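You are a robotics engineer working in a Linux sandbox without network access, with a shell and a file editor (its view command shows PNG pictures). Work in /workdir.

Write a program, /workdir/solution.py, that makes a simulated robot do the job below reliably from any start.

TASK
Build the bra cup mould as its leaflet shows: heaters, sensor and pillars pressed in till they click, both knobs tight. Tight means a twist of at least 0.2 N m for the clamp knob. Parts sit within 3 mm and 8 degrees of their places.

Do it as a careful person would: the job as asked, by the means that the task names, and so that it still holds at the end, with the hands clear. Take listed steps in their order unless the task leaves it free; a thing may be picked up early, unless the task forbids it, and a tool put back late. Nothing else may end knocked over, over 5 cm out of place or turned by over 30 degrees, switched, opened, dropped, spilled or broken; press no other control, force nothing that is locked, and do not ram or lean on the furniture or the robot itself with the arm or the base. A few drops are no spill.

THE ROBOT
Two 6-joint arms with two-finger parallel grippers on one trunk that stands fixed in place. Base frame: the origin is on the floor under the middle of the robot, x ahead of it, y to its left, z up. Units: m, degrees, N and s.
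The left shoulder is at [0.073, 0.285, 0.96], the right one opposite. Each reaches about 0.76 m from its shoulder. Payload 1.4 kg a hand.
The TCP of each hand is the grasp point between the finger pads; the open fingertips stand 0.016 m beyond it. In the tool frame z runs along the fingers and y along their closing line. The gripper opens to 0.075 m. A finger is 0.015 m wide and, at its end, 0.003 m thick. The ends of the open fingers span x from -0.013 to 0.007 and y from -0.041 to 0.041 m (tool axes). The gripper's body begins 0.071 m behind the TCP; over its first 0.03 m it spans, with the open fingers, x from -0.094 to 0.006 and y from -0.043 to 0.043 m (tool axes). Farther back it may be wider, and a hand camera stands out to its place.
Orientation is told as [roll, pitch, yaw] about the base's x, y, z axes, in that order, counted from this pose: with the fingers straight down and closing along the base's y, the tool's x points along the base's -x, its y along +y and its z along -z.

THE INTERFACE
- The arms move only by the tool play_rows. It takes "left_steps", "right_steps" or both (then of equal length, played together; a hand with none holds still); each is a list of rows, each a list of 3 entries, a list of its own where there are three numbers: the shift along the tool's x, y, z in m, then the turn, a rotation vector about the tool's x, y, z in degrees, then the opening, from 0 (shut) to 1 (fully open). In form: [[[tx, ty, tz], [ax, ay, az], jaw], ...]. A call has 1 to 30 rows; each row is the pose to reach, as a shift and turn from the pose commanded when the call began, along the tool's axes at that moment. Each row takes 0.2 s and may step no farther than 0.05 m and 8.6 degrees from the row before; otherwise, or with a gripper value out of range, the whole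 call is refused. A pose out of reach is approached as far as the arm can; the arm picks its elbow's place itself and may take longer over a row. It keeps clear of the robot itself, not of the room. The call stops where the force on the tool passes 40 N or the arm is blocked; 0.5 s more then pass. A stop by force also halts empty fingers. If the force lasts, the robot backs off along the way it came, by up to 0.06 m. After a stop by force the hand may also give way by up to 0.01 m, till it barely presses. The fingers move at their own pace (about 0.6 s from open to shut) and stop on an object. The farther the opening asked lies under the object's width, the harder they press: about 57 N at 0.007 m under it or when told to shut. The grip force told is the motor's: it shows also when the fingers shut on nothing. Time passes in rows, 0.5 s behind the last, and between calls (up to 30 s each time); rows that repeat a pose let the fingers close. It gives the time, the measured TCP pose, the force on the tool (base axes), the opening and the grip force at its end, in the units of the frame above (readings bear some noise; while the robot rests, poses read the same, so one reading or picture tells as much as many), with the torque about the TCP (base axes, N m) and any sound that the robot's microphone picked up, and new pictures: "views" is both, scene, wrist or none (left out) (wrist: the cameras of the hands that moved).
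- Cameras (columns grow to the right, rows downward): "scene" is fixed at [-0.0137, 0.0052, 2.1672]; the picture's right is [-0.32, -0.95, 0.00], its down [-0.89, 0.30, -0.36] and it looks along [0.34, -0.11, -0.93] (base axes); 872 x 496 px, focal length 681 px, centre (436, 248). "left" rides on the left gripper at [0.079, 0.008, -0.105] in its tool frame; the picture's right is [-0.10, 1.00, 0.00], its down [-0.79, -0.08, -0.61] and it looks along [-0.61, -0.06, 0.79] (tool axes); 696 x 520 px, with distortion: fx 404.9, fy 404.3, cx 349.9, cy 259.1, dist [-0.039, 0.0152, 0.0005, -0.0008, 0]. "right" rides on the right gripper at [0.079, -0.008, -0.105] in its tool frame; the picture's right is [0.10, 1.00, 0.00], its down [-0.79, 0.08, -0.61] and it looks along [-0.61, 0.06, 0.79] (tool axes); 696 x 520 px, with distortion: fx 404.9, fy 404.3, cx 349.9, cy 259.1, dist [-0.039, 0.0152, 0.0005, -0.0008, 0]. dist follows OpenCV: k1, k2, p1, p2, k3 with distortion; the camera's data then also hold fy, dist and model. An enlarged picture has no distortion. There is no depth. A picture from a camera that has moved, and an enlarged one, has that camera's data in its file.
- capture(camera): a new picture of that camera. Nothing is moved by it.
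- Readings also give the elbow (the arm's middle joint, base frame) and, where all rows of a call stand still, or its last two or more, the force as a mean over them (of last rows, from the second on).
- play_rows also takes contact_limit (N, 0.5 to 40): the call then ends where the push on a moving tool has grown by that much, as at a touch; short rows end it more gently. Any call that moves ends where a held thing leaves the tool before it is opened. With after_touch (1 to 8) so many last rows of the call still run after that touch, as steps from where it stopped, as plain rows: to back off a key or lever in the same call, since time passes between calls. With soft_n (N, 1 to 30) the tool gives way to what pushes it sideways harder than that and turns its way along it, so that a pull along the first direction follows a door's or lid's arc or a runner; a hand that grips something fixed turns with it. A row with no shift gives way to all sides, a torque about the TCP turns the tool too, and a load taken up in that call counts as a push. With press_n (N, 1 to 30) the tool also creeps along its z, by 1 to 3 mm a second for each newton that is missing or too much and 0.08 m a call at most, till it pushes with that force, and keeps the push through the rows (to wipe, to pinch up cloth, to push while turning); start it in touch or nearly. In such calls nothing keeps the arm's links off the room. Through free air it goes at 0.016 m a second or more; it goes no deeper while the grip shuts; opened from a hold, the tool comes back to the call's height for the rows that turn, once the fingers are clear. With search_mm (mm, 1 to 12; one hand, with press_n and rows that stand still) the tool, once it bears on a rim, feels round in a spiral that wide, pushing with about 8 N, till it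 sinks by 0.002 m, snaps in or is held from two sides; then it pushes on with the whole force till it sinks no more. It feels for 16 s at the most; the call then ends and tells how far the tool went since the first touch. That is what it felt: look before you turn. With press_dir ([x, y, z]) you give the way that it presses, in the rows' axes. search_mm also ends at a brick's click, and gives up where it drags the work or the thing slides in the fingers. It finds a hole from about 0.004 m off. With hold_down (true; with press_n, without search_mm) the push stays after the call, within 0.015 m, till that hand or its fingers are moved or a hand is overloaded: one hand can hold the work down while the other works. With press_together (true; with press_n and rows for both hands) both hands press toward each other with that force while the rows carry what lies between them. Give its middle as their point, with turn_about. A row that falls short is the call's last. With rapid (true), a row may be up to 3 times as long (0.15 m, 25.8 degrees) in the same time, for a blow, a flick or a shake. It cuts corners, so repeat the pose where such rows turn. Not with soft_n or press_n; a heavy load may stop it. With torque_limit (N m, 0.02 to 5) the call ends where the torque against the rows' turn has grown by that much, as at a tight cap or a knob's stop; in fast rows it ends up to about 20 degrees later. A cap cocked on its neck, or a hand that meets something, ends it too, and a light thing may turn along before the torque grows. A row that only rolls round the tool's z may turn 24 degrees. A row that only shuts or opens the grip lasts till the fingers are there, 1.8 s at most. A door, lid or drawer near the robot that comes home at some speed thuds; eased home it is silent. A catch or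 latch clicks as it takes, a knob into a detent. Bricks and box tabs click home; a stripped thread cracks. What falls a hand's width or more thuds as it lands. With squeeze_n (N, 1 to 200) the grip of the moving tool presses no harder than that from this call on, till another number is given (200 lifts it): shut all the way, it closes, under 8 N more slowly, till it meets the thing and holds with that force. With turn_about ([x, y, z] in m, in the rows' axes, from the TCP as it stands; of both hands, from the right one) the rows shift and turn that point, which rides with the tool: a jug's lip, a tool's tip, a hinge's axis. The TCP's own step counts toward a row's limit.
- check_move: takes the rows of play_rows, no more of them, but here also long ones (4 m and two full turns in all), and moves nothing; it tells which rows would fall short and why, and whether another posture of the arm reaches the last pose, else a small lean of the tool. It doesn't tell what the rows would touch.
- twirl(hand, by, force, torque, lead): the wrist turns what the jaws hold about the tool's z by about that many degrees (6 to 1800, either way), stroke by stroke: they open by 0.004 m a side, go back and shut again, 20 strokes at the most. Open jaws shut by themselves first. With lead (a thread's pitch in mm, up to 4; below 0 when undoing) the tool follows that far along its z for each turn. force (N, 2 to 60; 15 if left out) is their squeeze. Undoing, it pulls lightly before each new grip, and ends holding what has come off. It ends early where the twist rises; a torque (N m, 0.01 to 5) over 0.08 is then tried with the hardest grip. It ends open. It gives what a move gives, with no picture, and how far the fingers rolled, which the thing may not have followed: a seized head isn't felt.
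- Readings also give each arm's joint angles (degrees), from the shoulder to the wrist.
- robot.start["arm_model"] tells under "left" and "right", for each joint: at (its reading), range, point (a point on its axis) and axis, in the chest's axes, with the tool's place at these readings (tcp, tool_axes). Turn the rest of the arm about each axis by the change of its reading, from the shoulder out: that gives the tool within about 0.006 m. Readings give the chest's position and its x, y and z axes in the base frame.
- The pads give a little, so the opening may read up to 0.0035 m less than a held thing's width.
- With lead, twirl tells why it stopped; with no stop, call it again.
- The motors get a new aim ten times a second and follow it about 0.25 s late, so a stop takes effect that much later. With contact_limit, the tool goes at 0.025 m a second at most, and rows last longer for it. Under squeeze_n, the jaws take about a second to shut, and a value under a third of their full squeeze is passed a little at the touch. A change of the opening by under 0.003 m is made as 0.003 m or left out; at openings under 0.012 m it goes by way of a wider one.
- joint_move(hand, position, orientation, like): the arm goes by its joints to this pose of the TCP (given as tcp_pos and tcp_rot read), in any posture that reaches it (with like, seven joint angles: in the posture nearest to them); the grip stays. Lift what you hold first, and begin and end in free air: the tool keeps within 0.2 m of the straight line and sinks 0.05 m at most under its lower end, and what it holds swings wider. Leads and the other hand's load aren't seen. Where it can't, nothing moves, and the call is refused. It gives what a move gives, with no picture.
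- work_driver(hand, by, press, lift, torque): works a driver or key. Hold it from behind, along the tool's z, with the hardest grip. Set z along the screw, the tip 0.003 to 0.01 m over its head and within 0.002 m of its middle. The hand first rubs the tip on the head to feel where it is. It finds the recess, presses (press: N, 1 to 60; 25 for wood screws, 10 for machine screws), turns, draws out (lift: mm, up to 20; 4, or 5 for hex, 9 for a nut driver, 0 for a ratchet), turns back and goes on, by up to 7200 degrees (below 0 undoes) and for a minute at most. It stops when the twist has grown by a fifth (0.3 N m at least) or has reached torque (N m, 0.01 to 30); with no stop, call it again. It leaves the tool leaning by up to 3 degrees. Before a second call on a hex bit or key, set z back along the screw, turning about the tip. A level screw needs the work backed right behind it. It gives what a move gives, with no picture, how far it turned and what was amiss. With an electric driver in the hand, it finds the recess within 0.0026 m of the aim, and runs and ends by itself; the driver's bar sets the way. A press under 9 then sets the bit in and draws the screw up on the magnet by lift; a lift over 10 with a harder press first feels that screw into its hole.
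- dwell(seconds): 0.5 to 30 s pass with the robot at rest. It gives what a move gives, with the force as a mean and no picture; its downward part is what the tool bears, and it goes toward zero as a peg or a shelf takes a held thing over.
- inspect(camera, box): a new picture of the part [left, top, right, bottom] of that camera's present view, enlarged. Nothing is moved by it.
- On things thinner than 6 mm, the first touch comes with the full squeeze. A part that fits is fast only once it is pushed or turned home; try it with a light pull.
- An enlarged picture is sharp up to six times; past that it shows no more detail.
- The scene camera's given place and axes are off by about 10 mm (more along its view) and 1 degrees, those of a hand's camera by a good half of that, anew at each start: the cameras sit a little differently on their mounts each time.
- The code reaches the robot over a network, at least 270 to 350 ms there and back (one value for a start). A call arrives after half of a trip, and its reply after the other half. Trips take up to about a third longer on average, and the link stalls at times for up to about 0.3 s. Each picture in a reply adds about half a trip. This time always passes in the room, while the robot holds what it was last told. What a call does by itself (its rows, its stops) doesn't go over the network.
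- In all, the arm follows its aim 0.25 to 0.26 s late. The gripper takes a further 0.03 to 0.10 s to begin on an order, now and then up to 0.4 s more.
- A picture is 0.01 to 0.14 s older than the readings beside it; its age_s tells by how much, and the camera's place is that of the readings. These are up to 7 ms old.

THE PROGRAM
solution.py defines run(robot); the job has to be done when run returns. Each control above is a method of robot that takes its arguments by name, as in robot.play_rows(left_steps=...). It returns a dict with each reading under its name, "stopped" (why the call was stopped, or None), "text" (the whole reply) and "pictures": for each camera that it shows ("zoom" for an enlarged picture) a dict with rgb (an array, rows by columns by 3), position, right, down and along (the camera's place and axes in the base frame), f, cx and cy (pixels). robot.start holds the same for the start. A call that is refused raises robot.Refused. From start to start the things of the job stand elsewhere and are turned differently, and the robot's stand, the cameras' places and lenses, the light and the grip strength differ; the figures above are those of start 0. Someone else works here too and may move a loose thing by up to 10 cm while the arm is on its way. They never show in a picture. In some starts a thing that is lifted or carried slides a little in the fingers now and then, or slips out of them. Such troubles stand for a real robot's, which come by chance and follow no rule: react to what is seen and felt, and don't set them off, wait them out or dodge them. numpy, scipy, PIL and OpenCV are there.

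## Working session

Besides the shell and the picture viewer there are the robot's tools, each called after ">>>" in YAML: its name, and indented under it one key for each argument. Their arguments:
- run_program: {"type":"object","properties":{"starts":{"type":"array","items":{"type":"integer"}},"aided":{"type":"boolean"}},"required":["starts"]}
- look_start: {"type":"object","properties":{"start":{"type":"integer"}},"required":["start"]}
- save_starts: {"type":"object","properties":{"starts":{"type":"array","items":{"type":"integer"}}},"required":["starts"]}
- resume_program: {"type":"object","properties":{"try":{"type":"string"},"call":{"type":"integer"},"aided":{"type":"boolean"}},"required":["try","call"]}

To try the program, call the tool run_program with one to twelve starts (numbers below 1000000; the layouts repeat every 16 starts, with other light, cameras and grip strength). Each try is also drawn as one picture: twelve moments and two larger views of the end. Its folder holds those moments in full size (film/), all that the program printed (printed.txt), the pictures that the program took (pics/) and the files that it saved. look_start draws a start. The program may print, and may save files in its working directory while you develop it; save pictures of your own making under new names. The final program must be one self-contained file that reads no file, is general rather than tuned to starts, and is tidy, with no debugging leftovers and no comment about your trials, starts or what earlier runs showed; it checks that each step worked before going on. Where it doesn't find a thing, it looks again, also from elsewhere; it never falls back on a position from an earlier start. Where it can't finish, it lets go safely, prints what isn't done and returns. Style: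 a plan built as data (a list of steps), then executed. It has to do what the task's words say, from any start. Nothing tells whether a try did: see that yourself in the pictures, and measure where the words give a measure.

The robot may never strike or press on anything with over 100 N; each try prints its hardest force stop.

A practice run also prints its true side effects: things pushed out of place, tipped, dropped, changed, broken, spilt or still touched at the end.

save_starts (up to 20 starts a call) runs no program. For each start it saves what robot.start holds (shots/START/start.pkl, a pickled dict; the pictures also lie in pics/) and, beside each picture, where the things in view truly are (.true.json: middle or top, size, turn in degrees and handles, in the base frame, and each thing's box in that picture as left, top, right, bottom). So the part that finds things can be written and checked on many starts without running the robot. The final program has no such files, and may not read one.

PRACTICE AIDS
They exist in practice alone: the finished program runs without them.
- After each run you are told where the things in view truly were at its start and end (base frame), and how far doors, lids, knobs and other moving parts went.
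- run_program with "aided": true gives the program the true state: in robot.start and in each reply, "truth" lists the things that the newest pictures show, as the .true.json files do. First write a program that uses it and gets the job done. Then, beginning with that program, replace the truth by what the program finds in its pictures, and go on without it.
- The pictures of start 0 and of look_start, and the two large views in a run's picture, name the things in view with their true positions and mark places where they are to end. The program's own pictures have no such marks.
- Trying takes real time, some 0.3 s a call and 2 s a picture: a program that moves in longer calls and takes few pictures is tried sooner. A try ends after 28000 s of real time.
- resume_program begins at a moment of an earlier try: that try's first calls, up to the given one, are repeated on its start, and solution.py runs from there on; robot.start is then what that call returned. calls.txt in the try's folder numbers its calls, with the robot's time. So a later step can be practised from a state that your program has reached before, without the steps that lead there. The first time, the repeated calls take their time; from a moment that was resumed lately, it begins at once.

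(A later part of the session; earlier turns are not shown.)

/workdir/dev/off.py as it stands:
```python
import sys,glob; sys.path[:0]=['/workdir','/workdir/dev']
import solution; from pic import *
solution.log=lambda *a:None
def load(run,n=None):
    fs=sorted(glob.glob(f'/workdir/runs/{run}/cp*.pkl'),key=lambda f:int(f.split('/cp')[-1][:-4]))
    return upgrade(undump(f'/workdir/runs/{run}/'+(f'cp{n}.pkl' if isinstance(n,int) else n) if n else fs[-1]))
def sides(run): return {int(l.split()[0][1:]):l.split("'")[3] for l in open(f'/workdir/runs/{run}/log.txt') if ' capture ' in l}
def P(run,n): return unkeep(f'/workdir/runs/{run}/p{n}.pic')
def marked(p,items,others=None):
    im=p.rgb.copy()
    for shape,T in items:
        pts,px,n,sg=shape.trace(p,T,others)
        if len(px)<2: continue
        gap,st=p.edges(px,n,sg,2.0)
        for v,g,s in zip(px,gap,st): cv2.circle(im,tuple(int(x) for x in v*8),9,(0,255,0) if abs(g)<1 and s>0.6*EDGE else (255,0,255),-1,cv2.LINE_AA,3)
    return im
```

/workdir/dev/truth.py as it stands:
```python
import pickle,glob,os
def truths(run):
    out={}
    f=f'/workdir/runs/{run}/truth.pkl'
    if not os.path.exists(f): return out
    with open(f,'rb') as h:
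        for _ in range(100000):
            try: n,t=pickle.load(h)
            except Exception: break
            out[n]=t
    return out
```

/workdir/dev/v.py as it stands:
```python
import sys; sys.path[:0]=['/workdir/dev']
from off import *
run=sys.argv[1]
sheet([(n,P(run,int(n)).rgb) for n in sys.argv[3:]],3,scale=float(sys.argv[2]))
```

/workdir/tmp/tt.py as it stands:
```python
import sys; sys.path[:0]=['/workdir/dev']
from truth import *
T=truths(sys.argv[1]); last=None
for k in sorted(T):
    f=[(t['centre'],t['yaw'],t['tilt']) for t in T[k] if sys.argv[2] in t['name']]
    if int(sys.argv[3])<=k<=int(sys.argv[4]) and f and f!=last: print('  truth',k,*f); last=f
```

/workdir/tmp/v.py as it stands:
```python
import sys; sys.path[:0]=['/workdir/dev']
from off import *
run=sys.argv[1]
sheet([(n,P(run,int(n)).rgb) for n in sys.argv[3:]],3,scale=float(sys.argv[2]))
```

View /workdir/runs/049_start22/film.png

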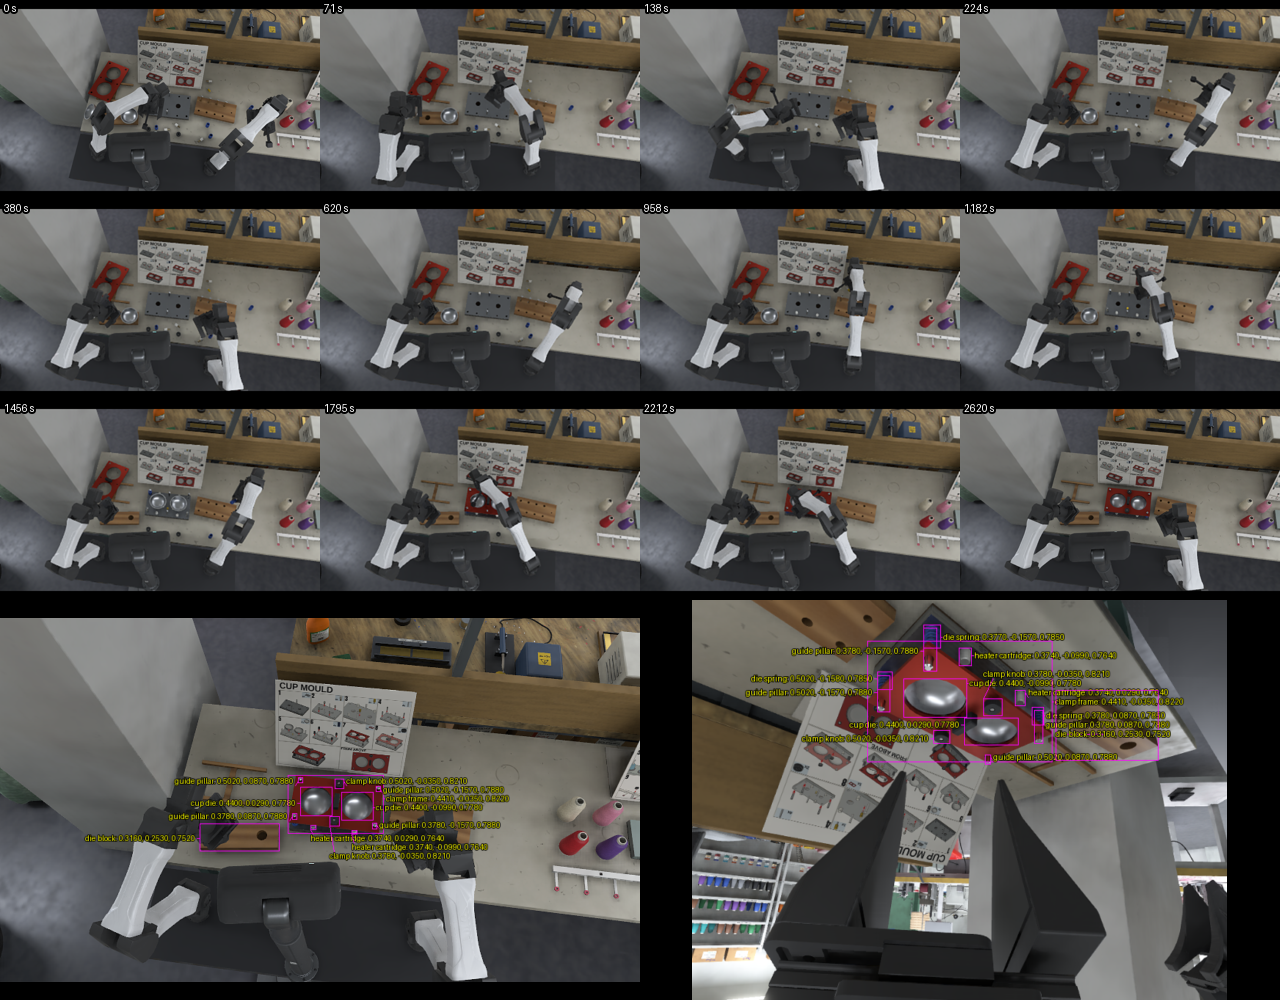

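```bash
cd /workdir; python3 dev/v.py 049_start22 0.75 802 808 809 818 819 1020
```

```text
(no output)
```

View /workdir/tmp/m.png

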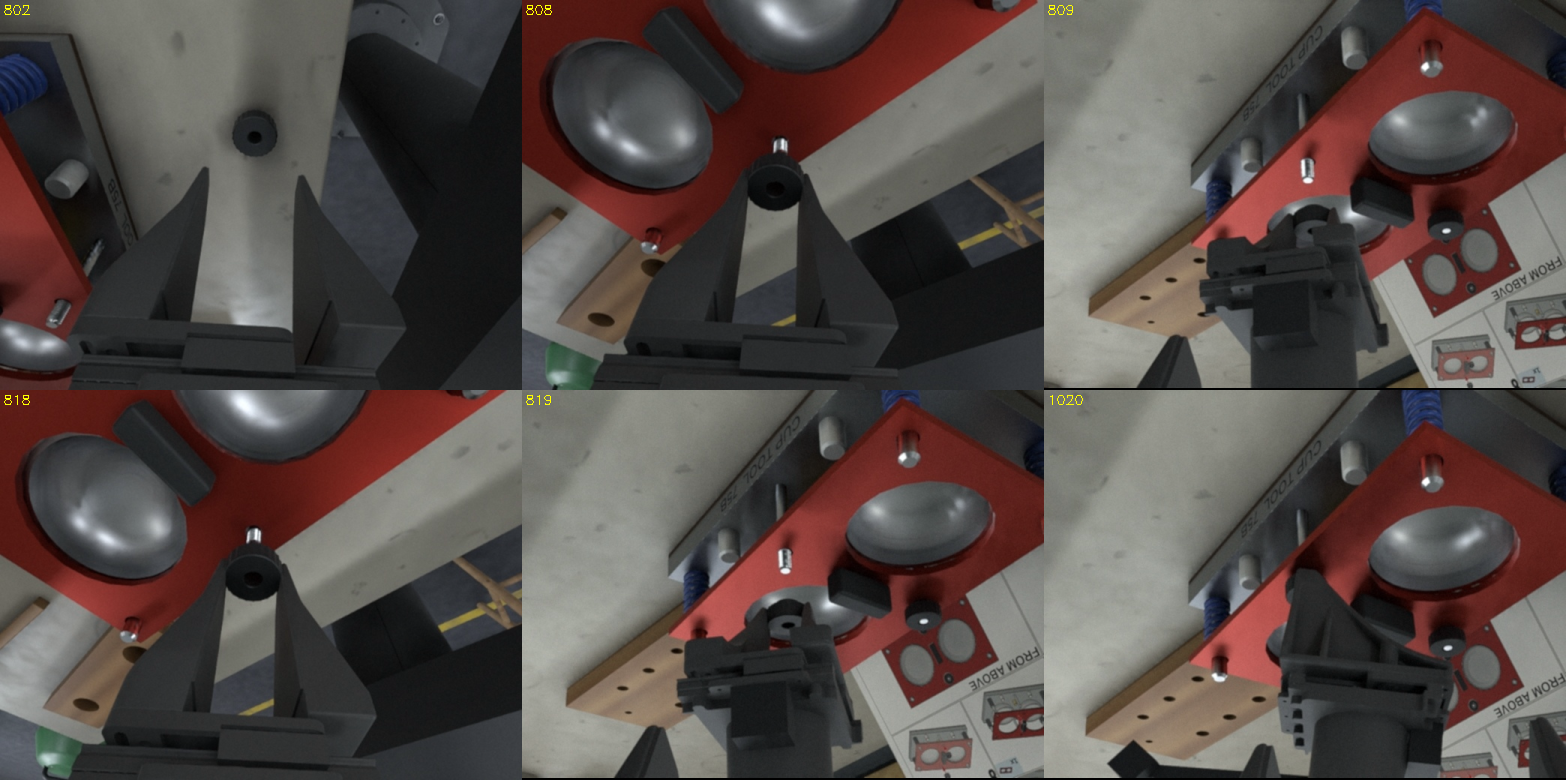

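```bash
cd /workdir; grep -l "left the tool\|slipped out" runs/04[6-9]_*/log.txt; grep -h "^TROUBLE.*\(left the tool\|slipped out\)" runs/04[6-9]_*/log.txt | cut -c1-110; grep -v "^   #" runs/049_start32/log.txt | sed -n '/STEP fit pillar 4/,$p' | grep -v "^host\|^watch" | awk '/^recheck/{r=$3" "$4" "$5} /^sift/{print "sift",$3,$4,$5,$6,$7,$8,"|",r} /^TROUBLE/{print $1,$2}' | head -70 | column -c 200; grep -c "^sift pillar" runs/049_start32/log.txt;  grep -n "^sift pillar.*True" runs/049_start32/log.txt
```

```text
runs/046_start1/log.txt
runs/046_start13/log.txt
runs/046_start2/log.txt
runs/046_start6/log.txt
runs/047_start10/log.txt
runs/047_start6/log.txt
runs/047_start8/log.txt
runs/048_start16/log.txt
runs/048_start17/log.txt
runs/048_start18/log.txt
runs/048_start21/log.txt
runs/048_start28/log.txt
runs/049_start19/log.txt
runs/049_start22/log.txt
runs/049_start30/log.txt
TROUBLE 225 fit heater 1 of 4 : the left arm was stopped: stopped in row 11 (left hand): the held thing left t
TROUBLE 552 fit pillar 4 of 4 : the right arm was stopped: stopped in row 7 (right hand): the held thing left 
TROUBLE 923 fit knob 1 of 2 : the right arm was stopped: stopped in row 16 (right hand): the held thing left t
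TROUBLE 969 fit knob 1 of 2 : the right arm was stopped: stopped in row 16 (right hand): the held thing left t
TROUBLE 983 fit knob 1 of 2 : the right arm was stopped: stopped in row 5 (right hand): the held thing left th
TROUBLE 1007 fit knob 1 of 2 : the right arm was stopped: stopped in row 17 (right hand): the held thing left 
TROUBLE 943 fit spring 4 of 4 : the right arm was stopped: stopped in row 5 (right hand): the held thing left 
TROUBLE 650 fit frame 1 of 1 : the left arm was stopped: stopped in row 4 (left hand): the held thing left the
TROUBLE 892 fit knob 1 of 2 : the right arm was stopped: stopped in row 10 (right hand): the held thing left t
TROUBLE 905 fit knob 1 of 2 : the right arm was stopped: stopped in row 4 (right hand): the held thing left th
TROUBLE 918 fit knob 1 of 2 : the right arm was stopped: stopped in row 5 (right hand): the held thing left th
TROUBLE 930 fit knob 1 of 2 : the right arm was stopped: stopped in row 14 (right hand): the held thing left t
TROUBLE 948 fit knob 1 of 2 : the right arm was stopped: stopped in row 16 (right hand): the held thing left t
TROUBLE 717 fit frame 1 of 1 : the left arm was stopped: stopped in row 4 (left hand): the held thing left the
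TROUBLE 130 fetch the parts that lie out of the way : the right arm was stopped: stopped in row 20 (right hand
TROUBLE 500 fit die 1 of 2 : the left arm was stopped: stopped in row 6 (left hand): the held thing left the t
TROUBLE 506 fit die 2 of 2 : the left arm was stopped: stopped in row 5 (left hand): the held thing left the t
217
2001:sift pillar 0.98 True [ 846. -403.  746.]
2085:sift pillar 1.25 True [ 846. -404.  746.]bash: column: command not found
```

```bash
cd /workdir; cat dev/src/20_picture.py
```

```text
# ------------------------------------------------------------------ pictures and outline fitting

EDGE = 0.012


def given_place(data):
    """The camera's pose as the robot tells it."""
    axes = np.stack([data["right"], data["down"], data["along"]], 1)
    return pose(data["position"], Rotation.from_matrix(axes).as_matrix())


class Picture:
    """A pinhole picture, the pose of its camera in the world and the tone in which that shows the table."""

    def __init__(self, rgb, f, centre, place, table_tone=None):
        self.rgb, self.f, self.centre, self.place, self.table_tone = rgb, f, np.array(centre, float), place, table_tone
        self.screen = Solids()
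        self.clear = np.pad(np.ones(np.subtract(rgb.shape[:2], 8), np.uint8), 4)

    @classmethod
    def of(cls, data, place, table_tone):
        rgb, f = np.ascontiguousarray(data["rgb"]), data["f"]
        cx, cy = data["cx"] - 0.5, data["cy"] - 0.5
        if np.any(data.get("dist", 0)):
            lens = np.array([[f, 0, cx], [0, data.get("fy", f), cy], [0, 0, 1]])
            pinhole = np.array([[f, 0, cx], [0, f, cy], [0, 0, 1]])
            maps = cv2.initUndistortRectifyMap(lens, np.array(data["dist"], float), None, pinhole,
                                               rgb.shape[1::-1], cv2.CV_32FC1)
            rgb = cv2.remap(rgb, *maps, cv2.INTER_CUBIC, borderMode=cv2.BORDER_REPLICATE)
        return cls(rgb, f, (cx, cy), place, table_tone)

    def at(self, place):
        """This picture as taken from another place."""
        return Picture(self.rgb, self.f, self.centre, place, self.table_tone)

    @property
    @lru_cache(maxsize=5)
    def tone(self):
        return cv2.GaussianBlur(np.log(self.rgb.astype(np.float32) + 25), (0, 0), 0.8)

    @property
    def eye(self):
        return self.place[:3, 3]

    def project(self, points):
        local = (points - self.eye) @ self.place[:3, :3]
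        return local[..., :2] / np.maximum(local[..., 2:], 1e-3) * self.f + self.centre

    def sees(self, pixels):
        u, v = pixels[..., 0], pixels[..., 1]
        return (u > 4) & (v > 4) & (u < self.clear.shape[1] - 5) & (v < self.clear.shape[0] - 5)

    def on_level(self, pixels, height):
        """Where the sight lines of these pixels cross a level plane."""
        slopes = (pixels - self.centre) / self.f
        rays = np.concatenate([slopes, np.ones_like(slopes[..., :1])], -1) @ self.place[:3, :3].T
        return self.eye + rays * (height - self.eye[2]) / np.minimum(rays[..., 2:], -1e-3)

    def pixel_size(self, point):
        return max((point - self.eye) @ self.place[:3, 2], 0.7 * np.linalg.norm(point - self.eye)) / self.f

    def sample(self, image, pixels):
        """Values of an image of this picture's size at a 2-d array of pixels."""
        return cv2.remap(image, pixels.astype(np.float32), None, cv2.INTER_LINEAR,
                         borderMode=cv2.BORDER_REPLICATE)

    def edges(self, pixels, normals, signs, reach):
        """Offset along each normal of the best edge within reach, and its strength."""
        step = 0.5
        offsets = np.arange(-np.ceil(reach / step) - 2, np.ceil(reach / step) + 3) * step
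        line = pixels[:, None] + normals[:, None] * offsets[:, None]
        side = normals[:, None, ::-1] * [1.2, -1.2]
        tone = sum(self.sample(self.tone, line + k * side) for k in (-1, 0, 1)) / 3
        slope = (tone[:, 2:] - tone[:, :-2]) / (2 * step)
        strength = np.sqrt(np.mean(slope ** 2, 2))
        strength[slope.mean(2) * signs[:, None] < 0] *= 0.1
        left, middle, right = strength[:, :-2], strength[:, 1:-1], strength[:, 2:]
        offsets = offsets[2:-2]
        merit = np.sqrt(middle) * np.exp(-0.5 * (offsets / reach) ** 2)
        best = np.arange(len(pixels)), (merit * ((middle >= left) & (middle >= right))).argmax(1)
        a, b, c = left[best], middle[best], right[best]
        fine = np.clip(0.5 * (a - c) / np.minimum(a - 2 * b + c, -1e-6), -0.5, 0.5)
        gaps = offsets[best[1]] + fine * step
        found = (pixels + normals * gaps[:, None])[:, None] + side * np.array([-2, -1, 0, 1, 2])[:, None]
        tone = self.sample(self.tone, found)
        ripple = np.sqrt(np.mean((tone[:, 2:] - tone[:, :-2]) ** 2, (1, 2))) / 2.4
        return gaps, np.maximum(b - 1.5 * ripple, 0) * ((b >= a) & (b >= c))

    def cover(self, solids):
        """Take the parts of the picture that lie behind these boxes out of sight."""
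        self.screen += solids
        for T, half in zip(solids.poses, solids.halves):
            corners = apply(T, np.stack(grid(*[np.linspace(-h, h, 5) for h in half]), 1))
            corners = corners[(corners - self.eye) @ self.place[:3, 2] > 0.02]
            if len(corners):
                cv2.fillConvexPoly(self.clear, cv2.convexHull(self.project(corners).astype(np.int32)), 0)
        return self

    @cached_property
    def open_view(self):
        """Where a small thing shows whole."""
        return cv2.erode(self.clear, disc(24))

    @cached_property
    def blue_things(self):
        """This picture with nothing in it but the shadows of its blue things, with the gaps in a coil closed."""
        excess = self.tone[..., 2] - self.tone[..., 0]
        blue = cv2.morphologyEx(np.clip((excess - np.median(excess) - 0.25) / 0.3, 0, 1), cv2.MORPH_CLOSE, disc(9))
        grey = cv2.pyrDown(220 - 150 * blue).astype(np.uint8)
        return Picture(np.dstack([grey] * 3), self.f / 2, self.centre / 2, self.place).cover(self.screen)

    @property
    @lru_cache(maxsize=3)
    def edge_ways(self):
        """For eight directions, how plainly an edge runs that way, from 0 to 100."""
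        across, down = (cv2.Sobel(self.tone, -1, *order) / 8 for order in ((1, 0), (0, 1)))
        xx, xy, yy = (cv2.transform(a * b, np.full((1, 3), 1 / 3)) for a, b in ((across, across), (across, down), (down, down)))
        strength = 100 * np.clip(np.sqrt(xx + yy) / (3 * EDGE), 0, 1)
        ways = np.float32([(np.cos(k * np.pi / 8), np.sin(k * np.pi / 8)) for k in range(8)])
        return [(strength * cv2.pow((s * s * xx - 2 * s * c * xy + c * c * yy) / (xx + yy + 1e-9), 8)).astype(np.uint8) for c, s in ways]


@lru_cache(maxsize=4)
def edge_maps(picture, slack):
    """For eight directions, how much more plainly than others an edge runs that way within some pixels."""
    maps = np.array([sum(cv2.dilate(way, disc(r)) for r in (slack // 2, slack)) // 2 for way in picture.edge_ways])
    return (maps.view(np.int8) - (maps.sum(0, np.int16) // 16).astype(np.int8)) * picture.clear.view(np.int8)


def disc(radius):
    return cv2.getStructuringElement(cv2.MORPH_ELLIPSE, (2 * radius + 1, 2 * radius + 1))


@dataclass
class Shape:
    """A body: solids that fill it and the lines that show in pictures.

    rings are (x, y, z, radius, sign, bevel) about the z axis, with sign 1 where they are darker inside.
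    cones are (x, y, z0, radius0, z1, radius1) and show by their flanks. lines are pairs of points.
    Of a shadow only the outer edge shows.
    """
    solids: Solids
    rings: list = field(default_factory=list)
    cones: list = field(default_factory=list)
    lines: list = field(default_factory=list)
    shadow: bool = False

    def plus(self, other, at):
        """This shape with another one standing at a point."""
        x, y, z = at
        return Shape(self.solids + other.solids.at(shift(*at)),
                     self.rings + [np.add(ring, (x, y, z, 0, 0, 0)) for ring in other.rings],
                     self.cones + [np.add(cone, (x, y, z, 0, z, 0)) for cone in other.cones],
                     self.lines + [np.add(line, at) for line in other.lines])

    def outline(self, T, eye, spacing):
        """Points, tangents and contrast signs of the lines at pose T, hidden ones too."""
        eye = apply(inverse(T), eye[None])[0]
        parts = []

        def add_line(a, b):
            count = min(max(int(np.linalg.norm(b - a) / spacing), 2), 40)
            along = (np.arange(count)[:, None] + 0.5) / count
            parts.append((a + (b - a) * along, np.tile(unit(b - a), (count, 1)), np.zeros(count)))

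        for x, y, z, radius, sign, bevel in self.rings:
            count = min(max(int(2 * np.pi * radius / spacing), 12), 96)
            angle = np.arange(count)[:, None] * 2 * np.pi / count
            out = np.cos(angle) * X + np.sin(angle) * Y
            if self.shadow:
                out = out[(out @ (eye - [x, y, z]) > radius) != ((eye[2] > z) == (z > self.solids.poses[0, 2, 3]))]
            aside = np.abs(out @ (eye - [x, y, z]) - radius)[:, None]
            share = aside / (aside + abs(eye[2] - z) + 1e-9)
            parts.append(([x, y, z] + (radius - share * abs(bevel)) * out - (1 - share) * bevel * Z, np.cross(Z, out),
                          np.full(len(out), sign * np.sign(eye[2] - z))))
        for x, y, z0, r0, z1, r1 in self.cones:
            cosine = (r0 + (eye[2] - z0) * (r1 - r0) / (z1 - z0)) / max(np.hypot(eye[0] - x, eye[1] - y), 1e-6)
            if abs(cosine) < 0.9:
                for sense in (-1, 1):
                    angle = np.arctan2(eye[1] - y, eye[0] - x) + sense * np.arccos(cosine)
                    out = np.array([np.cos(angle), np.sin(angle), 0])
                    add_line([x, y, z0] + r0 * out, [x, y, z1] + r1 * out)
        for a, b in self.lines:
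            add_line(np.array(a, float), np.array(b, float))
        points, tangents, signs = (np.concatenate(column) for column in zip(*parts))
        return apply(T, points), tangents @ T[:3, :3].T, signs

    def trace(self, picture, T, others=None):
        """The visible outline at pose T: world points, pixels, normals and signs."""
        points, tangents, signs = self.outline(T, picture.eye, 3 * picture.pixel_size(T[:3, 3]))
        pixels = picture.project(points)
        run = picture.project(points + 0.1 * MM * tangents) - pixels
        normals = unit(run)[:, ::-1] * [-1, 1]
        seen = picture.sees(pixels) & (np.hypot(*run.T) * ((points - picture.eye) @ picture.place[:3, 2]) > 0.032 * MM * picture.f)
        seen[seen] = ~self.solids.at(T).hide(points[seen], picture.eye)
        seen[seen] = ~(picture.screen + (others or Solids())).hide(points[seen], picture.eye, -0.9 * MM)
        return points[seen], pixels[seen], normals[seen], signs[seen]


@dataclass
class Fit:
    """A fitted pose, the share of the visible outline that lies on edges, and its size.

    colour is the share of a part's painted patch that shows its colour, where enough of that is in view.
    """
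    pose: np.ndarray
    support: float
    count: int
    colour: float = np.nan

    @property
    def good(self):
        return self.support > 0.55 and self.count > 20

    @property
    def merit(self):
        return self.support ** 2 * self.count ** 0.25


def freedom(shifts, turns, axes=np.eye(3)):
    """Twists by which a pose may be expected to be off, along and about these axes."""
    twists = np.zeros((6, 6))
    twists[:3, :3], twists[3:, 3:] = axes * np.multiply(shifts, MM), axes * np.multiply(turns, DEG)
    return twists


def fit_outline(pictures, shape, start, twists, reach, others=None, play=0.0):
    """Move a shape along the twists till its outline lies on the pictures' edges; each picture may be off by its play."""
    slides = np.eye(6 + 2 * len(pictures))[6:].reshape(len(pictures), 2, -1)
    twists = np.pad(twists, ((0, 0), (0, 2 * len(pictures))))
    amounts, T, found = np.zeros(twists.shape[1]), start, Fit(start, 0.0, 0)
    for share in (1.0, 0.6, 0.3, 0.1, 0.0):
        rows, gaps, strengths, widths, bearings = [], [], [], [], []
        for picture, slide, slack in zip(pictures, slides, np.broadcast_to(play, len(pictures))):
            points, pixels, normals, signs = shape.trace(picture, T, others)
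            if len(points) < 4:
                continue
            pixel = picture.pixel_size(T[:3, 3])
            width, slide = max(2.0, share * reach / pixel), slide * slack / pixel
            gap, strength = picture.edges(pixels + slide @ amounts, normals, signs, width)
            local = (points - picture.eye) @ picture.place[:3, :3]
            pull = np.c_[normals, -np.sum(normals * local[:, :2], 1) / local[:, 2]] * picture.f / local[:, 2:]
            pull = pull @ picture.place[:3, :3].T
            rows.append(np.c_[pull, np.cross(points - T[:3, 3], pull)] @ twists + normals @ slide)
            gaps.append(gap), strengths.append(strength), widths.append(np.full(len(gap), width))
            bearings.append(np.arctan2(normals[:, 1], normals[:, 0]) % np.pi // (np.pi / 6))
        if not rows:
            return found
        rows, gaps, strengths, widths, bearings = map(np.concatenate, (rows, gaps, strengths, widths, bearings))
        trust = np.clip(strengths / (3 * EDGE), 0, 1) ** 2
        step = np.zeros_like(amounts)
        for tightness in (1.0, 0.5, 0.3, 0.3):
            weight = trust / (1 + ((gaps - rows @ step) / (tightness * widths)) ** 2) ** 2 / (0.4 * widths) ** 2
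            step = np.linalg.solve(rows.T * weight @ rows + np.eye(len(step)), rows.T * weight @ gaps - amounts)
        amounts = amounts + step
        T = moved(start, twists @ amounts)
        rarity = 1 / (np.sum(bearings[:, None] == bearings, 1) + 0.15 * len(gaps))
        found = Fit(T, np.average((strengths > 0.6 * EDGE) & (np.abs(gaps - rows @ step) < 1.0), weights=rarity), len(gaps))
    return found


def outline_scores(picture, shape, poses, offsets, slack):
    """How well a shape's outline meets the picture's edges, for each pose and each shift of it."""
    pixel = picture.pixel_size(poses[0][:3, 3])
    maps = edge_maps(picture, int(np.clip(round(slack / pixel), 1, 10)))
    (rows, columns), axes = picture.clear.shape, picture.place[:3, :3]
    shifts = np.float32(offsets @ axes).T[:, :, None]
    scores = []
    for T in poses:
        points, tangents, _ = shape.outline(T, picture.eye, max(4 * pixel, 2 * slack))
        run = picture.project(points + 0.1 * MM * tangents) - picture.project(points)
        directions = np.round(np.arctan2(run[:, 1], run[:, 0]) / (np.pi / 8)).astype(np.int32) % 8
        x, y, z = np.float32((points - picture.eye) @ axes).T[:, None] + shifts
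        scale = float(picture.f) / np.maximum(z, 0.01)
        u = np.clip(x * scale + float(picture.centre[0] + 0.5), 0, columns - 1).astype(np.int32)
        v = np.clip(y * scale + float(picture.centre[1] + 0.5), 0, rows - 1).astype(np.int32)
        at = v * columns + u
        scores.append(maps.take(at + directions * rows * columns).sum(1) / (picture.clear.take(at).sum(1) + 0.3 * len(points)))
    return np.array(scores) / 100


def search_outline(pictures, shape, poses, offsets, slack, count):
    """The few shifted poses at which a shape's outline best meets the pictures' edges."""
    scores = sum(outline_scores(picture, shape, poses, offsets, slack) for picture in pictures)
    return [(scores[k].max(), shift(*offsets[scores[k].argmax()]) @ poses[k]) for k in np.argsort(-scores.max(1))[:count]]


def dark_holes(picture, height):
    """Middles (as complex numbers) and diameters of the round dark spots on a level plane."""
    grey = cv2.GaussianBlur(picture.rgb.max(2), (0, 0), 0.7)
    middles, sizes = [], []
    for level in np.geomspace(14, 130, 9):
        for contour in cv2.findContours((grey < level).astype(np.uint8), cv2.RETR_LIST, cv2.CHAIN_APPROX_NONE)[0]:
            if not 10 <= len(contour) <= 500 or cv2.contourArea(contour, True) > 0:
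                continue
            rim = (picture.on_level(contour[:, 0].astype(float), height)[:, :2] / MM).astype(np.float32)
            (x, y), (short, long), _ = cv2.fitEllipse(rim)
            if 3 < short and long < min(40, 1.5 * short) and cv2.contourArea(rim) > 0.72 * short * long:
                middle = complex(x, y) * MM
                size = (short + long) / 2 * MM + picture.pixel_size(np.array([x * MM, y * MM, height]))
                twins = [k for k, m in enumerate(middles) if abs(m - middle) < 3 * MM]
                if twins:
                    middles[twins[0]], sizes[twins[0]] = middle, size
                else:
                    middles.append(middle), sizes.append(size)
    return np.array(middles), np.array(sizes)


def match_holes(picture, pattern, height, slack, near=None):
    """Find a pattern of (x, y, radius) holes: the pose, and the pixels of the matched holes."""
    seen, sizes = dark_holes(picture, height)
    if len(seen) < 4:
        return None, {}
    model = pattern[:, 0] + 1j * pattern[:, 1]
    alike = np.abs(np.log(sizes[:, None] / 2 / pattern[:, 2])) < 0.35
    spot, hole = np.nonzero(alike)
    a, b = np.triu_indices(len(spot), 1)
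    a, b = a[hole[a] != hole[b]], b[hole[a] != hole[b]]
    turn = (seen[spot[a]] - seen[spot[b]]) / (model[hole[a]] - model[hole[b]])
    origin = seen[spot[a]] - turn * model[hole[a]]
    keep = np.abs(np.abs(turn) - 1) < slack
    if near is not None:
        keep &= (np.abs(origin - complex(*near[:2, 3])) < 0.09) & (np.abs(turn - complex(*near[:2, 0])) < 0.35)
    if not keep.any():
        return None, {}
    turn, origin = turn[keep], origin[keep]
    gaps = np.abs((turn[:, None] * model + origin[:, None])[:, None] - seen[:, None]) + ~alike
    tolerance = 2 * MM + 0.05 * slack
    best = (np.maximum(0, 1 - (gaps.min(1) / tolerance) ** 2).sum(1) + 0.2 * turn.real).argmax()
    pixels = picture.project(np.c_[seen.real, seen.imag, np.full(len(seen), height)])
    matched = {k: pixels[gap.argmin()] for k, gap in enumerate(gaps[best].T) if gap.min() < tolerance}
    return shift(origin[best].real, origin[best].imag, height) @ rot("z", np.angle(turn[best])), matched
```

```bash
cd /workdir; grep -v "^   #" runs/049_start32/log.txt | sed -n '/STEP fit pillar 4/,$p' | grep -v "^host\|^watch" | awk '/^recheck/{r=$3" "$4" "$5} /^sift/{printf "%s %s %s %s %s|%s; ",$3,$5,$6,$7,$8,r} /^TROUBLE/{print "\n"$1,$2}' | head -4 | cut -c1-2500;  sed -n '1998,2001p;2083,2085p' runs/049_start32/log.txt | cut -c1-100; grep -A12 "TROUBLE 552" runs/047_*/log.txt runs/046_*/log.txt | grep -v "   #" | cut -c1-160 | head
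```

```text
TROUBLE 443
0.86 [ 520. -458. 788.]|0.81 0.81 37; 1.04 [ 519. -456. 786.]|0.7 0.7 33; 1.1 [ 358. -863. 746.]|0.54 0.52 111; 0.94 [ 512. -541. 767.]|0.48 0.48 112; 1.07 [576. 1. 767.] |0.38 0.36 117; 0.75 [ 473. -518. 767.]|0.3 0.3 119; 2.14 [ 625. -444. 746.]|0.2 0.22 109; 1.0 [ 496. -507. 767.]|0.43 0.43 84; 1.56 [ 618. -561. 746.]|0.01 0.01 110; 0.71 [ 405. -570. 746.]|0.43 0.43 89; 1.23 [458. 224. 767.] |0.47 0.47 70; 0.8 [516. 273. 746.] |0.43 0.49 46; 1.54 [453. 118. 767.] |0.28 0.28 99; 1.49 [451. 226. 767.] |0.27 0.27 114; 1.21 [451. 225. 746.] |0.23 0.23 70; 1.04 [ 522. -127. 767.]|0.36 0.38 88; 1.41 [ 759. -441. 746.]|0.03 0.05 116; 0.9 [ 850. -543. 746.]|0.31 0.31 119; 0.89 [ 865. -550. 746.]|0.39 0.4 103; 1.24 [ 384. -533. 746.]|0.44 0.42 113; 1.11 [ 851. -614. 746.]|0.29 0.29 89; 1.08 [ 866. -617. 746.]|0.36 0.39 73; 2.38 [ 716. -392. 746.]|0.88 0.8 7; 1.58 [509. 344. 746.] |0.43 0.43 106; 0.93 [ 425. -368. 746.]|0.44 0.49 46; 0.85 [ 438. -586. 746.]|0.49 0.49 76; 0.74 [ 573. -123. 746.]|0.26 0.24 104; 2.3 [ 792. -388. 746.]|1.0 1.0 5; 1.39 [ 641. -292. 767.]|0.45 0.45 103; 1.36 [ 515. -387. 767.]|0.38 0.38 111; 0.9 [ 846. -439. 746.]|0.45 0.44 83; 1.53 [ 421. -477. 767.]|0.3 0.27 76; 0.86 [ 459. -101. 767.]|0.28 0.26 112; 2.14 [682. 59. 746.] |0.2 0.21 48; 1.45 [402. -4. 767.] |0.37 0.37 111; 0.97 [ 453. -318. 767.]|0.38 0.38 111; 0.78 [605. 34. 767.] |0.41 0.43 107; 0.8 [ 844. -402. 746.]|0.61 0.61 50; 1.24 [833. 248. 746.] |0.3 0.3 75; 1.53 [ 759. -416. 746.]|0.31 0.31 99; 2.14 [466. -19. 746.] |0.49 0.47 37; 1.12 [ 497. -507. 767.]|0.31 0.29 124; 1.64 [465. 225. 767.] |0.4 0.39 107; 1.25 [ 850. -480. 746.]|0.4 0.38 77; 1.04 [ 848. -395. 746.]|0.41 0.41 79; 0.82 [ 847. -485. 746.]|0.41 0.41 80; 1.02 [ 524. -234. 767.]|0.42 0.42 82; 0.82 [ 510.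 -335. 767.]|0.45 0.45 115; 1.48 [ 382. -516. 746.]|0.26 0.24 109; 0.88 [ 515. -363. 767.]|0.56 0.56 98; 0.83 [ 480. -543. 767.]|0.4 0.4 111; 0.83 [ 406. -393. 746.]|0.25 0.25 119; 0.74 [ 455. -161. 767.]|0.21 0.2 105; 2.13 [ 846. -407. 746.]|0.92 0.86 54; 1.1 [ 849. -491. 746.]|0.41 0.37 75; 0.87 [ 851. -575. 746.]|0.31 0.3 83; 0.9 [600. 225. 767.] |0.4 0.39 108; 1.13 [248. 85. 746.] |0.37 0.37 86; 0.88 [247. 170. 746.] |0.41 0.4 118; 0.96 [ 496. -491. 767.]|0.32 0.31 120; 0.93 [ 468. -319. 767.]|0.36 0.33 111; 1.19 [ 323. -183. 746.]|0.22 0.22 91; 1.31 [563. -10. 767.] |0.4 0.37 95; 
TROUBLE 753
   #1135 t3377.3 play_rows r n14 p[0.6791, -0.4307, 0.9549] F[-3.6, 0.3, -0.1] w0.0745 g0.0 
   #1136 capture {'camera': 'right'}
recheck pillar 0.86 0.86 64 nan [-2.3 -3.5 -0.5 -0.  -0.   2.5]
sift pillar 0.98 True [ 846. -403.  746.]
   #1181 capture {'camera': 'right'}
recheck pillar 0.91 0.91 65 nan [-15.4  -8.5  -0.2   0.    0.    0.6]
sift pillar 1.25 True [ 846. -404.  746.]
runs/046_start13/log.txt:TROUBLE 552 fit pillar 4 of 4 : the right arm was stopped: stopped in row 7 (right hand): the held thing left the tool; the commanded p
runs/046_start13/log.txt-TROUBLE 557 fit pillar 4 of 4 : no grasp takes a pillar to its place @ fit_part>move>make_room
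runs/046_start13/log.txt-TROUBLE 559 fit pillar 4 of 4 : no grasp takes a pillar to its place @ fit_part>move>make_room
runs/046_start13/log.txt-TROUBLE 561 fit pillar 4 of 4 : no grasp takes a pillar to its place @ fit_part>move>make_room
```

```bash
cd /workdir; sed -n '/TROUBLE 552/,$p' runs/046_start13/log.txt | cut -c1-140 | head -24; python3 tmp/tt.py 046_start13 pillar 540 570 | cut -c1-300; python3 dev/v.py 046_start13 0.7 $(ls runs/046_start13/*.pic | sed 's/.*\/p//; s/.pic//' | sort -n | awk '$1>552' | head -3)
```

```text
TROUBLE 552 fit pillar 4 of 4 : the right arm was stopped: stopped in row 7 (right hand): the held thing left the tool; the commanded pose i
   #553 t1254.5 play_rows r n1 p[0.529, -0.4347, 0.8645] F[-0.6, 0.2, -1.1] w0.0 g40.2 
   #554 t1255.6 play_rows l n1 p[0.2342, 0.2964, 1.0792] F[-1.3, 1.6, -1.1] w0.0 g40.8 
   #555 t1256.8 joint_move r n0 p[0.5289, -0.4347, 0.8645] F[0.7, -0.1, 0.3] w0.0 g40.0 
   #556 t1259.7 play_rows r n10 p[0.5527, -0.4019, 1.0208] F[-0.4, 0.4, -0.3] w0.0747 g0.1 
   #557 capture {'camera': 'right'}
TROUBLE 557 fit pillar 4 of 4 : no grasp takes a pillar to its place @ fit_part>move>make_room
   #558 t1263.5 play_rows r n1 p[0.5531, -0.4032, 1.0213] F[3.2, 0.1, 1.5] w0.0747 g0.0 
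   #559 t1264.5 play_rows l n1 p[0.2343, 0.2965, 1.0792] F[0.0, -0.7, -1.5] w0.0 g40.1 
TROUBLE 559 fit pillar 4 of 4 : no grasp takes a pillar to its place @ fit_part>move>make_room
   #560 t1267.0 play_rows r n1 p[0.553, -0.4039, 1.0205] F[0.7, 0.4, -0.6] w0.0747 g0.1 
   #561 t1268.1 play_rows l n1 p[0.2344, 0.2966, 1.0793] F[-0.1, -1.1, -0.9] w0.0 g40.4 
TROUBLE 561 fit pillar 4 of 4 : no grasp takes a pillar to its place @ fit_part>move>make_room
   #562 t1270.6 play_rows r n1 p[0.5527, -0.4045, 1.0208] F[1.2, -0.5, 0.2] w0.0747 g0.1 
   #563 t1271.6 play_rows l n1 p[0.2345, 0.2967, 1.0794] F[0.5, -0.1, -0.2] w0.0 g40.1 
TROUBLE 563 fit pillar 4 of 4 : no grasp takes a pillar to its place @ fit_part>move>make_room
FAILED fit pillar 4 of 4
   #564 t1274.6 play_rows r n1 p[0.5527, -0.4046, 1.0208] F[0.5, -0.3, 0.6] w0.0747 g0.1 
   #565 t1275.7 play_rows l n1 p[0.2345, 0.2967, 1.0794] F[-0.7, 0.3, -1.2] w0.0 g40.6 
CHECKPOINT 565
STEP fit die 1 of 2 565 cpu 102 wall 2432
plan die 2.7 10 0l14:0.1 1l14:0.1
plan die 2.7 8 0r4:0.1 1r4:0.1
   #566 t1280.1 play_rows r n16 p[0.4377, -0.1535, 0.9145] F[0.9, 0.1, 0.5] w0.0747 g0.0 
```

View /workdir/tmp/m.png

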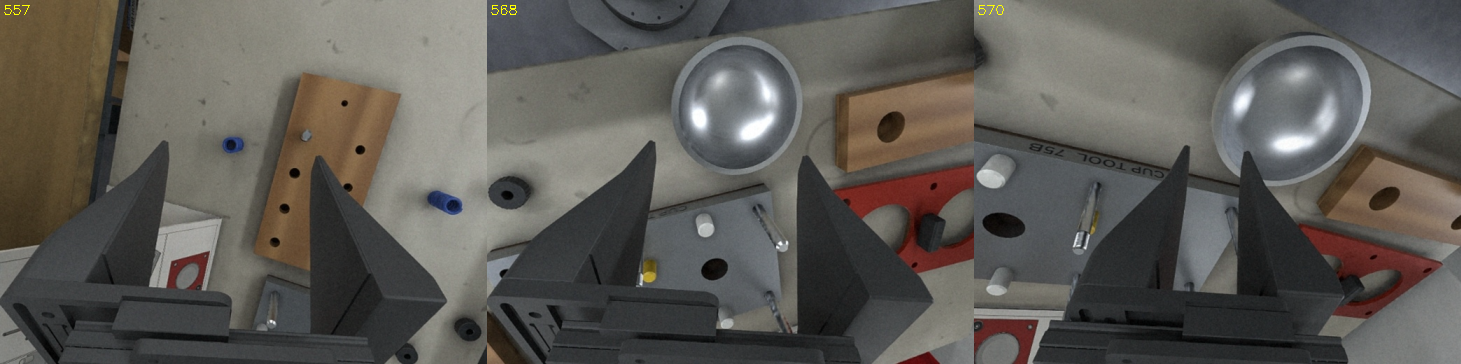

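```bash
cd /workdir; grep -v "^   #" runs/049_start30/log.txt | sed -n '/STEP fit frame/,/STEP fit knob 1/p' | cut -c1-130; echo; grep -v "^   #" runs/049_start37/log.txt | sed -n '/STEP fit frame/,/STEP fit knob 1/p' | cut -c1-130; for s in 19 22 23 24 25 26 31 34 61; do grep -v "^   #" runs/049_start$s/log.txt | sed -n '/STEP fit frame/,/STEP fit knob 1/p' | grep "^host\|^watch\|^sits" | awk '{printf "%s %s/%s ", substr($1,1,1), $3,$4} END{print ""}'; done
```

```text
STEP fit frame 1 of 1 776 cpu 152 wall 3657 MB 267 295
plan frame 4.2 2 0l7:0.3 1l7:1.4
recheck frame 0.89 0.89 390 nan [-1.8  1.   4.6 -1.7  0.3 -0.4]
recheck frame 0.6 0.89 453 nan [ 0.9  0.  -4.7 -0.2  0.1 -0.3]
seize frame left miss [-2.1 -0.6 -1.9 -0.1 -0.2  0. ] tilt 40
host plate 0.41 7 [ 1.6 -0.1  0.4 -0.   0.   0.1]
watch plate 0.39 1005 [ 0.7 -3.1 -0.5  0.  -0.3 -0.5]
TROUBLE 793 fit frame 1 of 1 : the plate is not where it was @ fit_part>move>carry>put>bring>take_aim
held frame 0.86 345 [ 1.5  1.4  0.6 -0.  -0.1  0. ] aside 0 endon 0
held frame 0.89 345 [ 1.5  1.4  0.6 -0.  -0.1  0. ] aside 0 endon 0
put frame height 0.1 heard 
locate plate 0.66 1141 [-0.7  1.7  0.1 -0.3 -0.  -0.3]
plan frame 4.5 2 0l7:0.3 1l7:1.4
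recheck frame 0.89 0.88 398 nan [-4.1 -1.2  4.9  0.1 -0.1 -0. ]
plan frame 4.5 2 0l7:0.3 1l7:1.4
recheck frame 0.68 0.88 452 nan [ 2.7  0.8 -4.   0.1 -0.1 -0.1]
seize frame left miss [-2.7 -1.3 -0.7 -0.  -0.2  0.4] tilt 40
host plate 0.65 6 [ 1.   0.4  0.2 -0.   0.   0.1]
watch plate 0.4 1038 [ 0.5 -5.1 -0.4  0.5 -0.4 -0.3]
held frame 0.54 742 [ 1.1  1.9  0.8 -0.4 -0.  -0.6] aside 1 endon 0
peck 0 [-0.5  1.1 -0.9] drift [0. 0. 0.]
peck 1 [ 0.7 -2.9  0.7] drift [-0.2  0.4  0. ]
peck 2 [ 1.4 -0.1 -0.5] drift [ 0.  -0.4  0. ]
peck 3 [ 0.8  1.  -0.5] drift [ 0.3 -0.4  0. ]
host plate 0.0 0 [0. 0. 0. 0. 0. 0.]
watch plate 0.38 1040 [ 0.1 -5.5  0.5  0.4 -0.4 -0.3]
TROUBLE 829 fit frame 1 of 1 : the plate is not where it was @ fit_part>move>carry>put>insert>bring>take_aim
held frame 0.83 341 [ 1.7  1.7  0.9 -0.4  0.7  0.4] aside 0 endon 0
held frame 0.88 341 [ 1.6  1.7  1.  -0.4  0.6  0.3] aside 0 endon 0
put frame height 0.6 heard 
locate plate 0.69 1079 [-2.  -0.2  1.   0.1 -0.1 -0. ]
plan frame 4.9 2 0l7:0.3 1l7:1.4
recheck frame 0.92 0.92 403 nan [-1.3  1.3  4.2  0.  -0.   0.8]
recheck frame 0.67 0.9 454 nan [ 1.1  1.4 -5.1 -0.1  0.1 -0.3]
seize frame left miss [-0.7  0.   0.9  0.1 -0.   0.2] tilt 40
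host plate 0.75 21 [-0.8  2.5 -2.1  0.1 -0.  -0. ]
watch plate 0.43 1011 [ 2.8 -8.   0.1 -0.2 -0.1 -0.3]
held frame 0.74 734 [-0.   1.8  1.2 -0.1 -0.5 -0.2] aside 1 endon 0
peck 0 [ 1.1 -1.1 -1.7] drift [0. 0. 0.]
peck 1 [  1.2   0.7 -12.2] drift [ 0.4 -0.4  0. ]
peck 1 [  0.3  -1.8 -18.1] drift [ 0.4 -0.4  0. ]
lowered 0.8
put frame height 0.8 heard 
host plate 0.72 172 [-0.6 -2.5  2.6  0.1 -0.   0.1]
sits frame 0.87 380 [-1.1  0.6  1.2] 0.3
CHECKPOINT 866
STEP fit knob 1 of 2 866 cpu 174 wall 4177 MB 250 310

STEP fit frame 1 of 1 538 cpu 123 wall 2660 MB 254 261
plan frame 7.5 33 0l15:0.6 111l15:0.3 111r12:0.0 1r12:0.1
recheck frame 0.81 0.8 396 nan [ 1.   0.6  0.8  0.6 -0.8  0.2]
recheck frame 0.7 0.8 360 nan [ 0.5  0.1 -0.8 -0.1 -0.6 -0.2]
seize frame left miss [-0.8  1.2 -1.2 -0.2  0.1  0.1] tilt 30
TROUBLE 551 fit frame 1 of 1 : the left arm finds no free way @ fit_part>move>carry>put>bring>travel>steer
held frame 0.73 292 [ 0.5 -0.1 -1.  -0.5  0.   0.1] aside 0 endon 0
held frame 0.73 292 [ 0.6 -0.1 -1.  -0.5  0.   0.1] aside 0 endon 0
put frame height 1.2 heard 
plan frame 7.8 29 0l15:0.5 111l15:0.3 111r12:0.0 1r12:0.1
recheck frame 0.81 0.81 374 nan [-0.9 -3.   0.6  0.1  0.4 -0.6]
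recheck frame 0.69 0.84 360 nan [ 0.4  0.  -0.2  0.1 -0.4 -0.2]
seize frame left miss [ 0.1 -0.4  1.1  0.2  0.  -0.1] tilt 31
TROUBLE 568 fit frame 1 of 1 : the left arm finds no free way @ fit_part>move>carry>put>bring>travel>steer
held frame 0.77 297 [ 0.1 -0.1 -1.  -0.6  0.2 -0.1] aside 0 endon 0
held frame 0.75 297 [ 0.1 -0.1 -1.  -0.6  0.2 -0. ] aside 0 endon 0
put frame height 1.9 heard 
plan frame 8.2 27 0l15:0.5 111l15:0.3 111r11:0.0 1r11:0.1
recheck frame 0.75 0.74 369 nan [-3.5 -2.   0.2 -0.4  0.5 -0.1]
recheck frame 0.7 0.82 356 nan [ 0.6 -0.   0.1  0.1 -0.3 -0.1]
seize frame left miss [ 1.8  0.3 -0.8  0.   0.   0. ] tilt 30
held frame 0.73 297 [ 0.1 -0.2 -1.  -0.3 -0.1 -0. ] aside 0 endon 0
put frame height -0.7 heard 
plan frame 3.1 4 0r11:0.0 1r11:0.1
recheck frame 0.77 0.76 402 nan [-2.6  2.1 -3.4  0.2 -0.6 -0.1]
recheck frame 0.56 0.83 340 nan [ 0.3  0.3  0.1 -0.4  0.8 -0. ]
seize frame right miss [-0.4  1.5 -0.7  0.1 -0.1 -0.1] tilt 10
host plate 0.0 0 [0. 0. 0. 0. 0. 0.]
watch plate 0.45 1095 [-1.6 -4.1 -0.5 -0.4 -0.5 -0.4]
held frame 0.76 728 [ 0.8 -0.7 -2.   0.3 -0.  -0.1] aside 1 endon 0
peck 0 [ -1.4  -2.1 -11.7] drift [0. 0. 0.]
peck 0 [  0.1  -0.8 -21. ] drift [0. 0. 0.]
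lowered 1.7
put frame height 1.7 heard 
host plate 0.59 100 [-2.   0.2  2.  -0.  -0.  -0.1]
sits frame 0.83 336 [ 0.5 -1.1 -1.1] 0.2
CHECKPOINT 618
STEP fit knob 1 of 2 618 cpu 156 wall 3067 MB 220 275
h 0.0/0 w 0.61/460 h 0.76/135 s 0.89/380 
h 0.0/0 w 0.48/823 h 0.0/0 w 0.51/939 h 0.61/232 s 0.73/379 
h 0.0/0 w 0.49/764 h 0.68/146 s 0.86/360 
h 0.0/0 w 0.48/896 h 0.0/0 w 0.45/989 h 0.75/218 s 0.88/387 
h 0.0/0 w 0.42/1089 h 0.62/318 s 0.88/395 
h 0.54/12 w 0.44/678 h 0.74/204 s 0.89/389 
h 0.0/0 w 0.47/876 h 0.0/0 w 0.47/843 h 0.76/180 s 0.85/367 
h 0.0/0 w 0.45/1104 h 0.71/293 s 0.89/426 
h 0.0/0 w 0.61/594 h 0.62/126 s 0.85/335 
```

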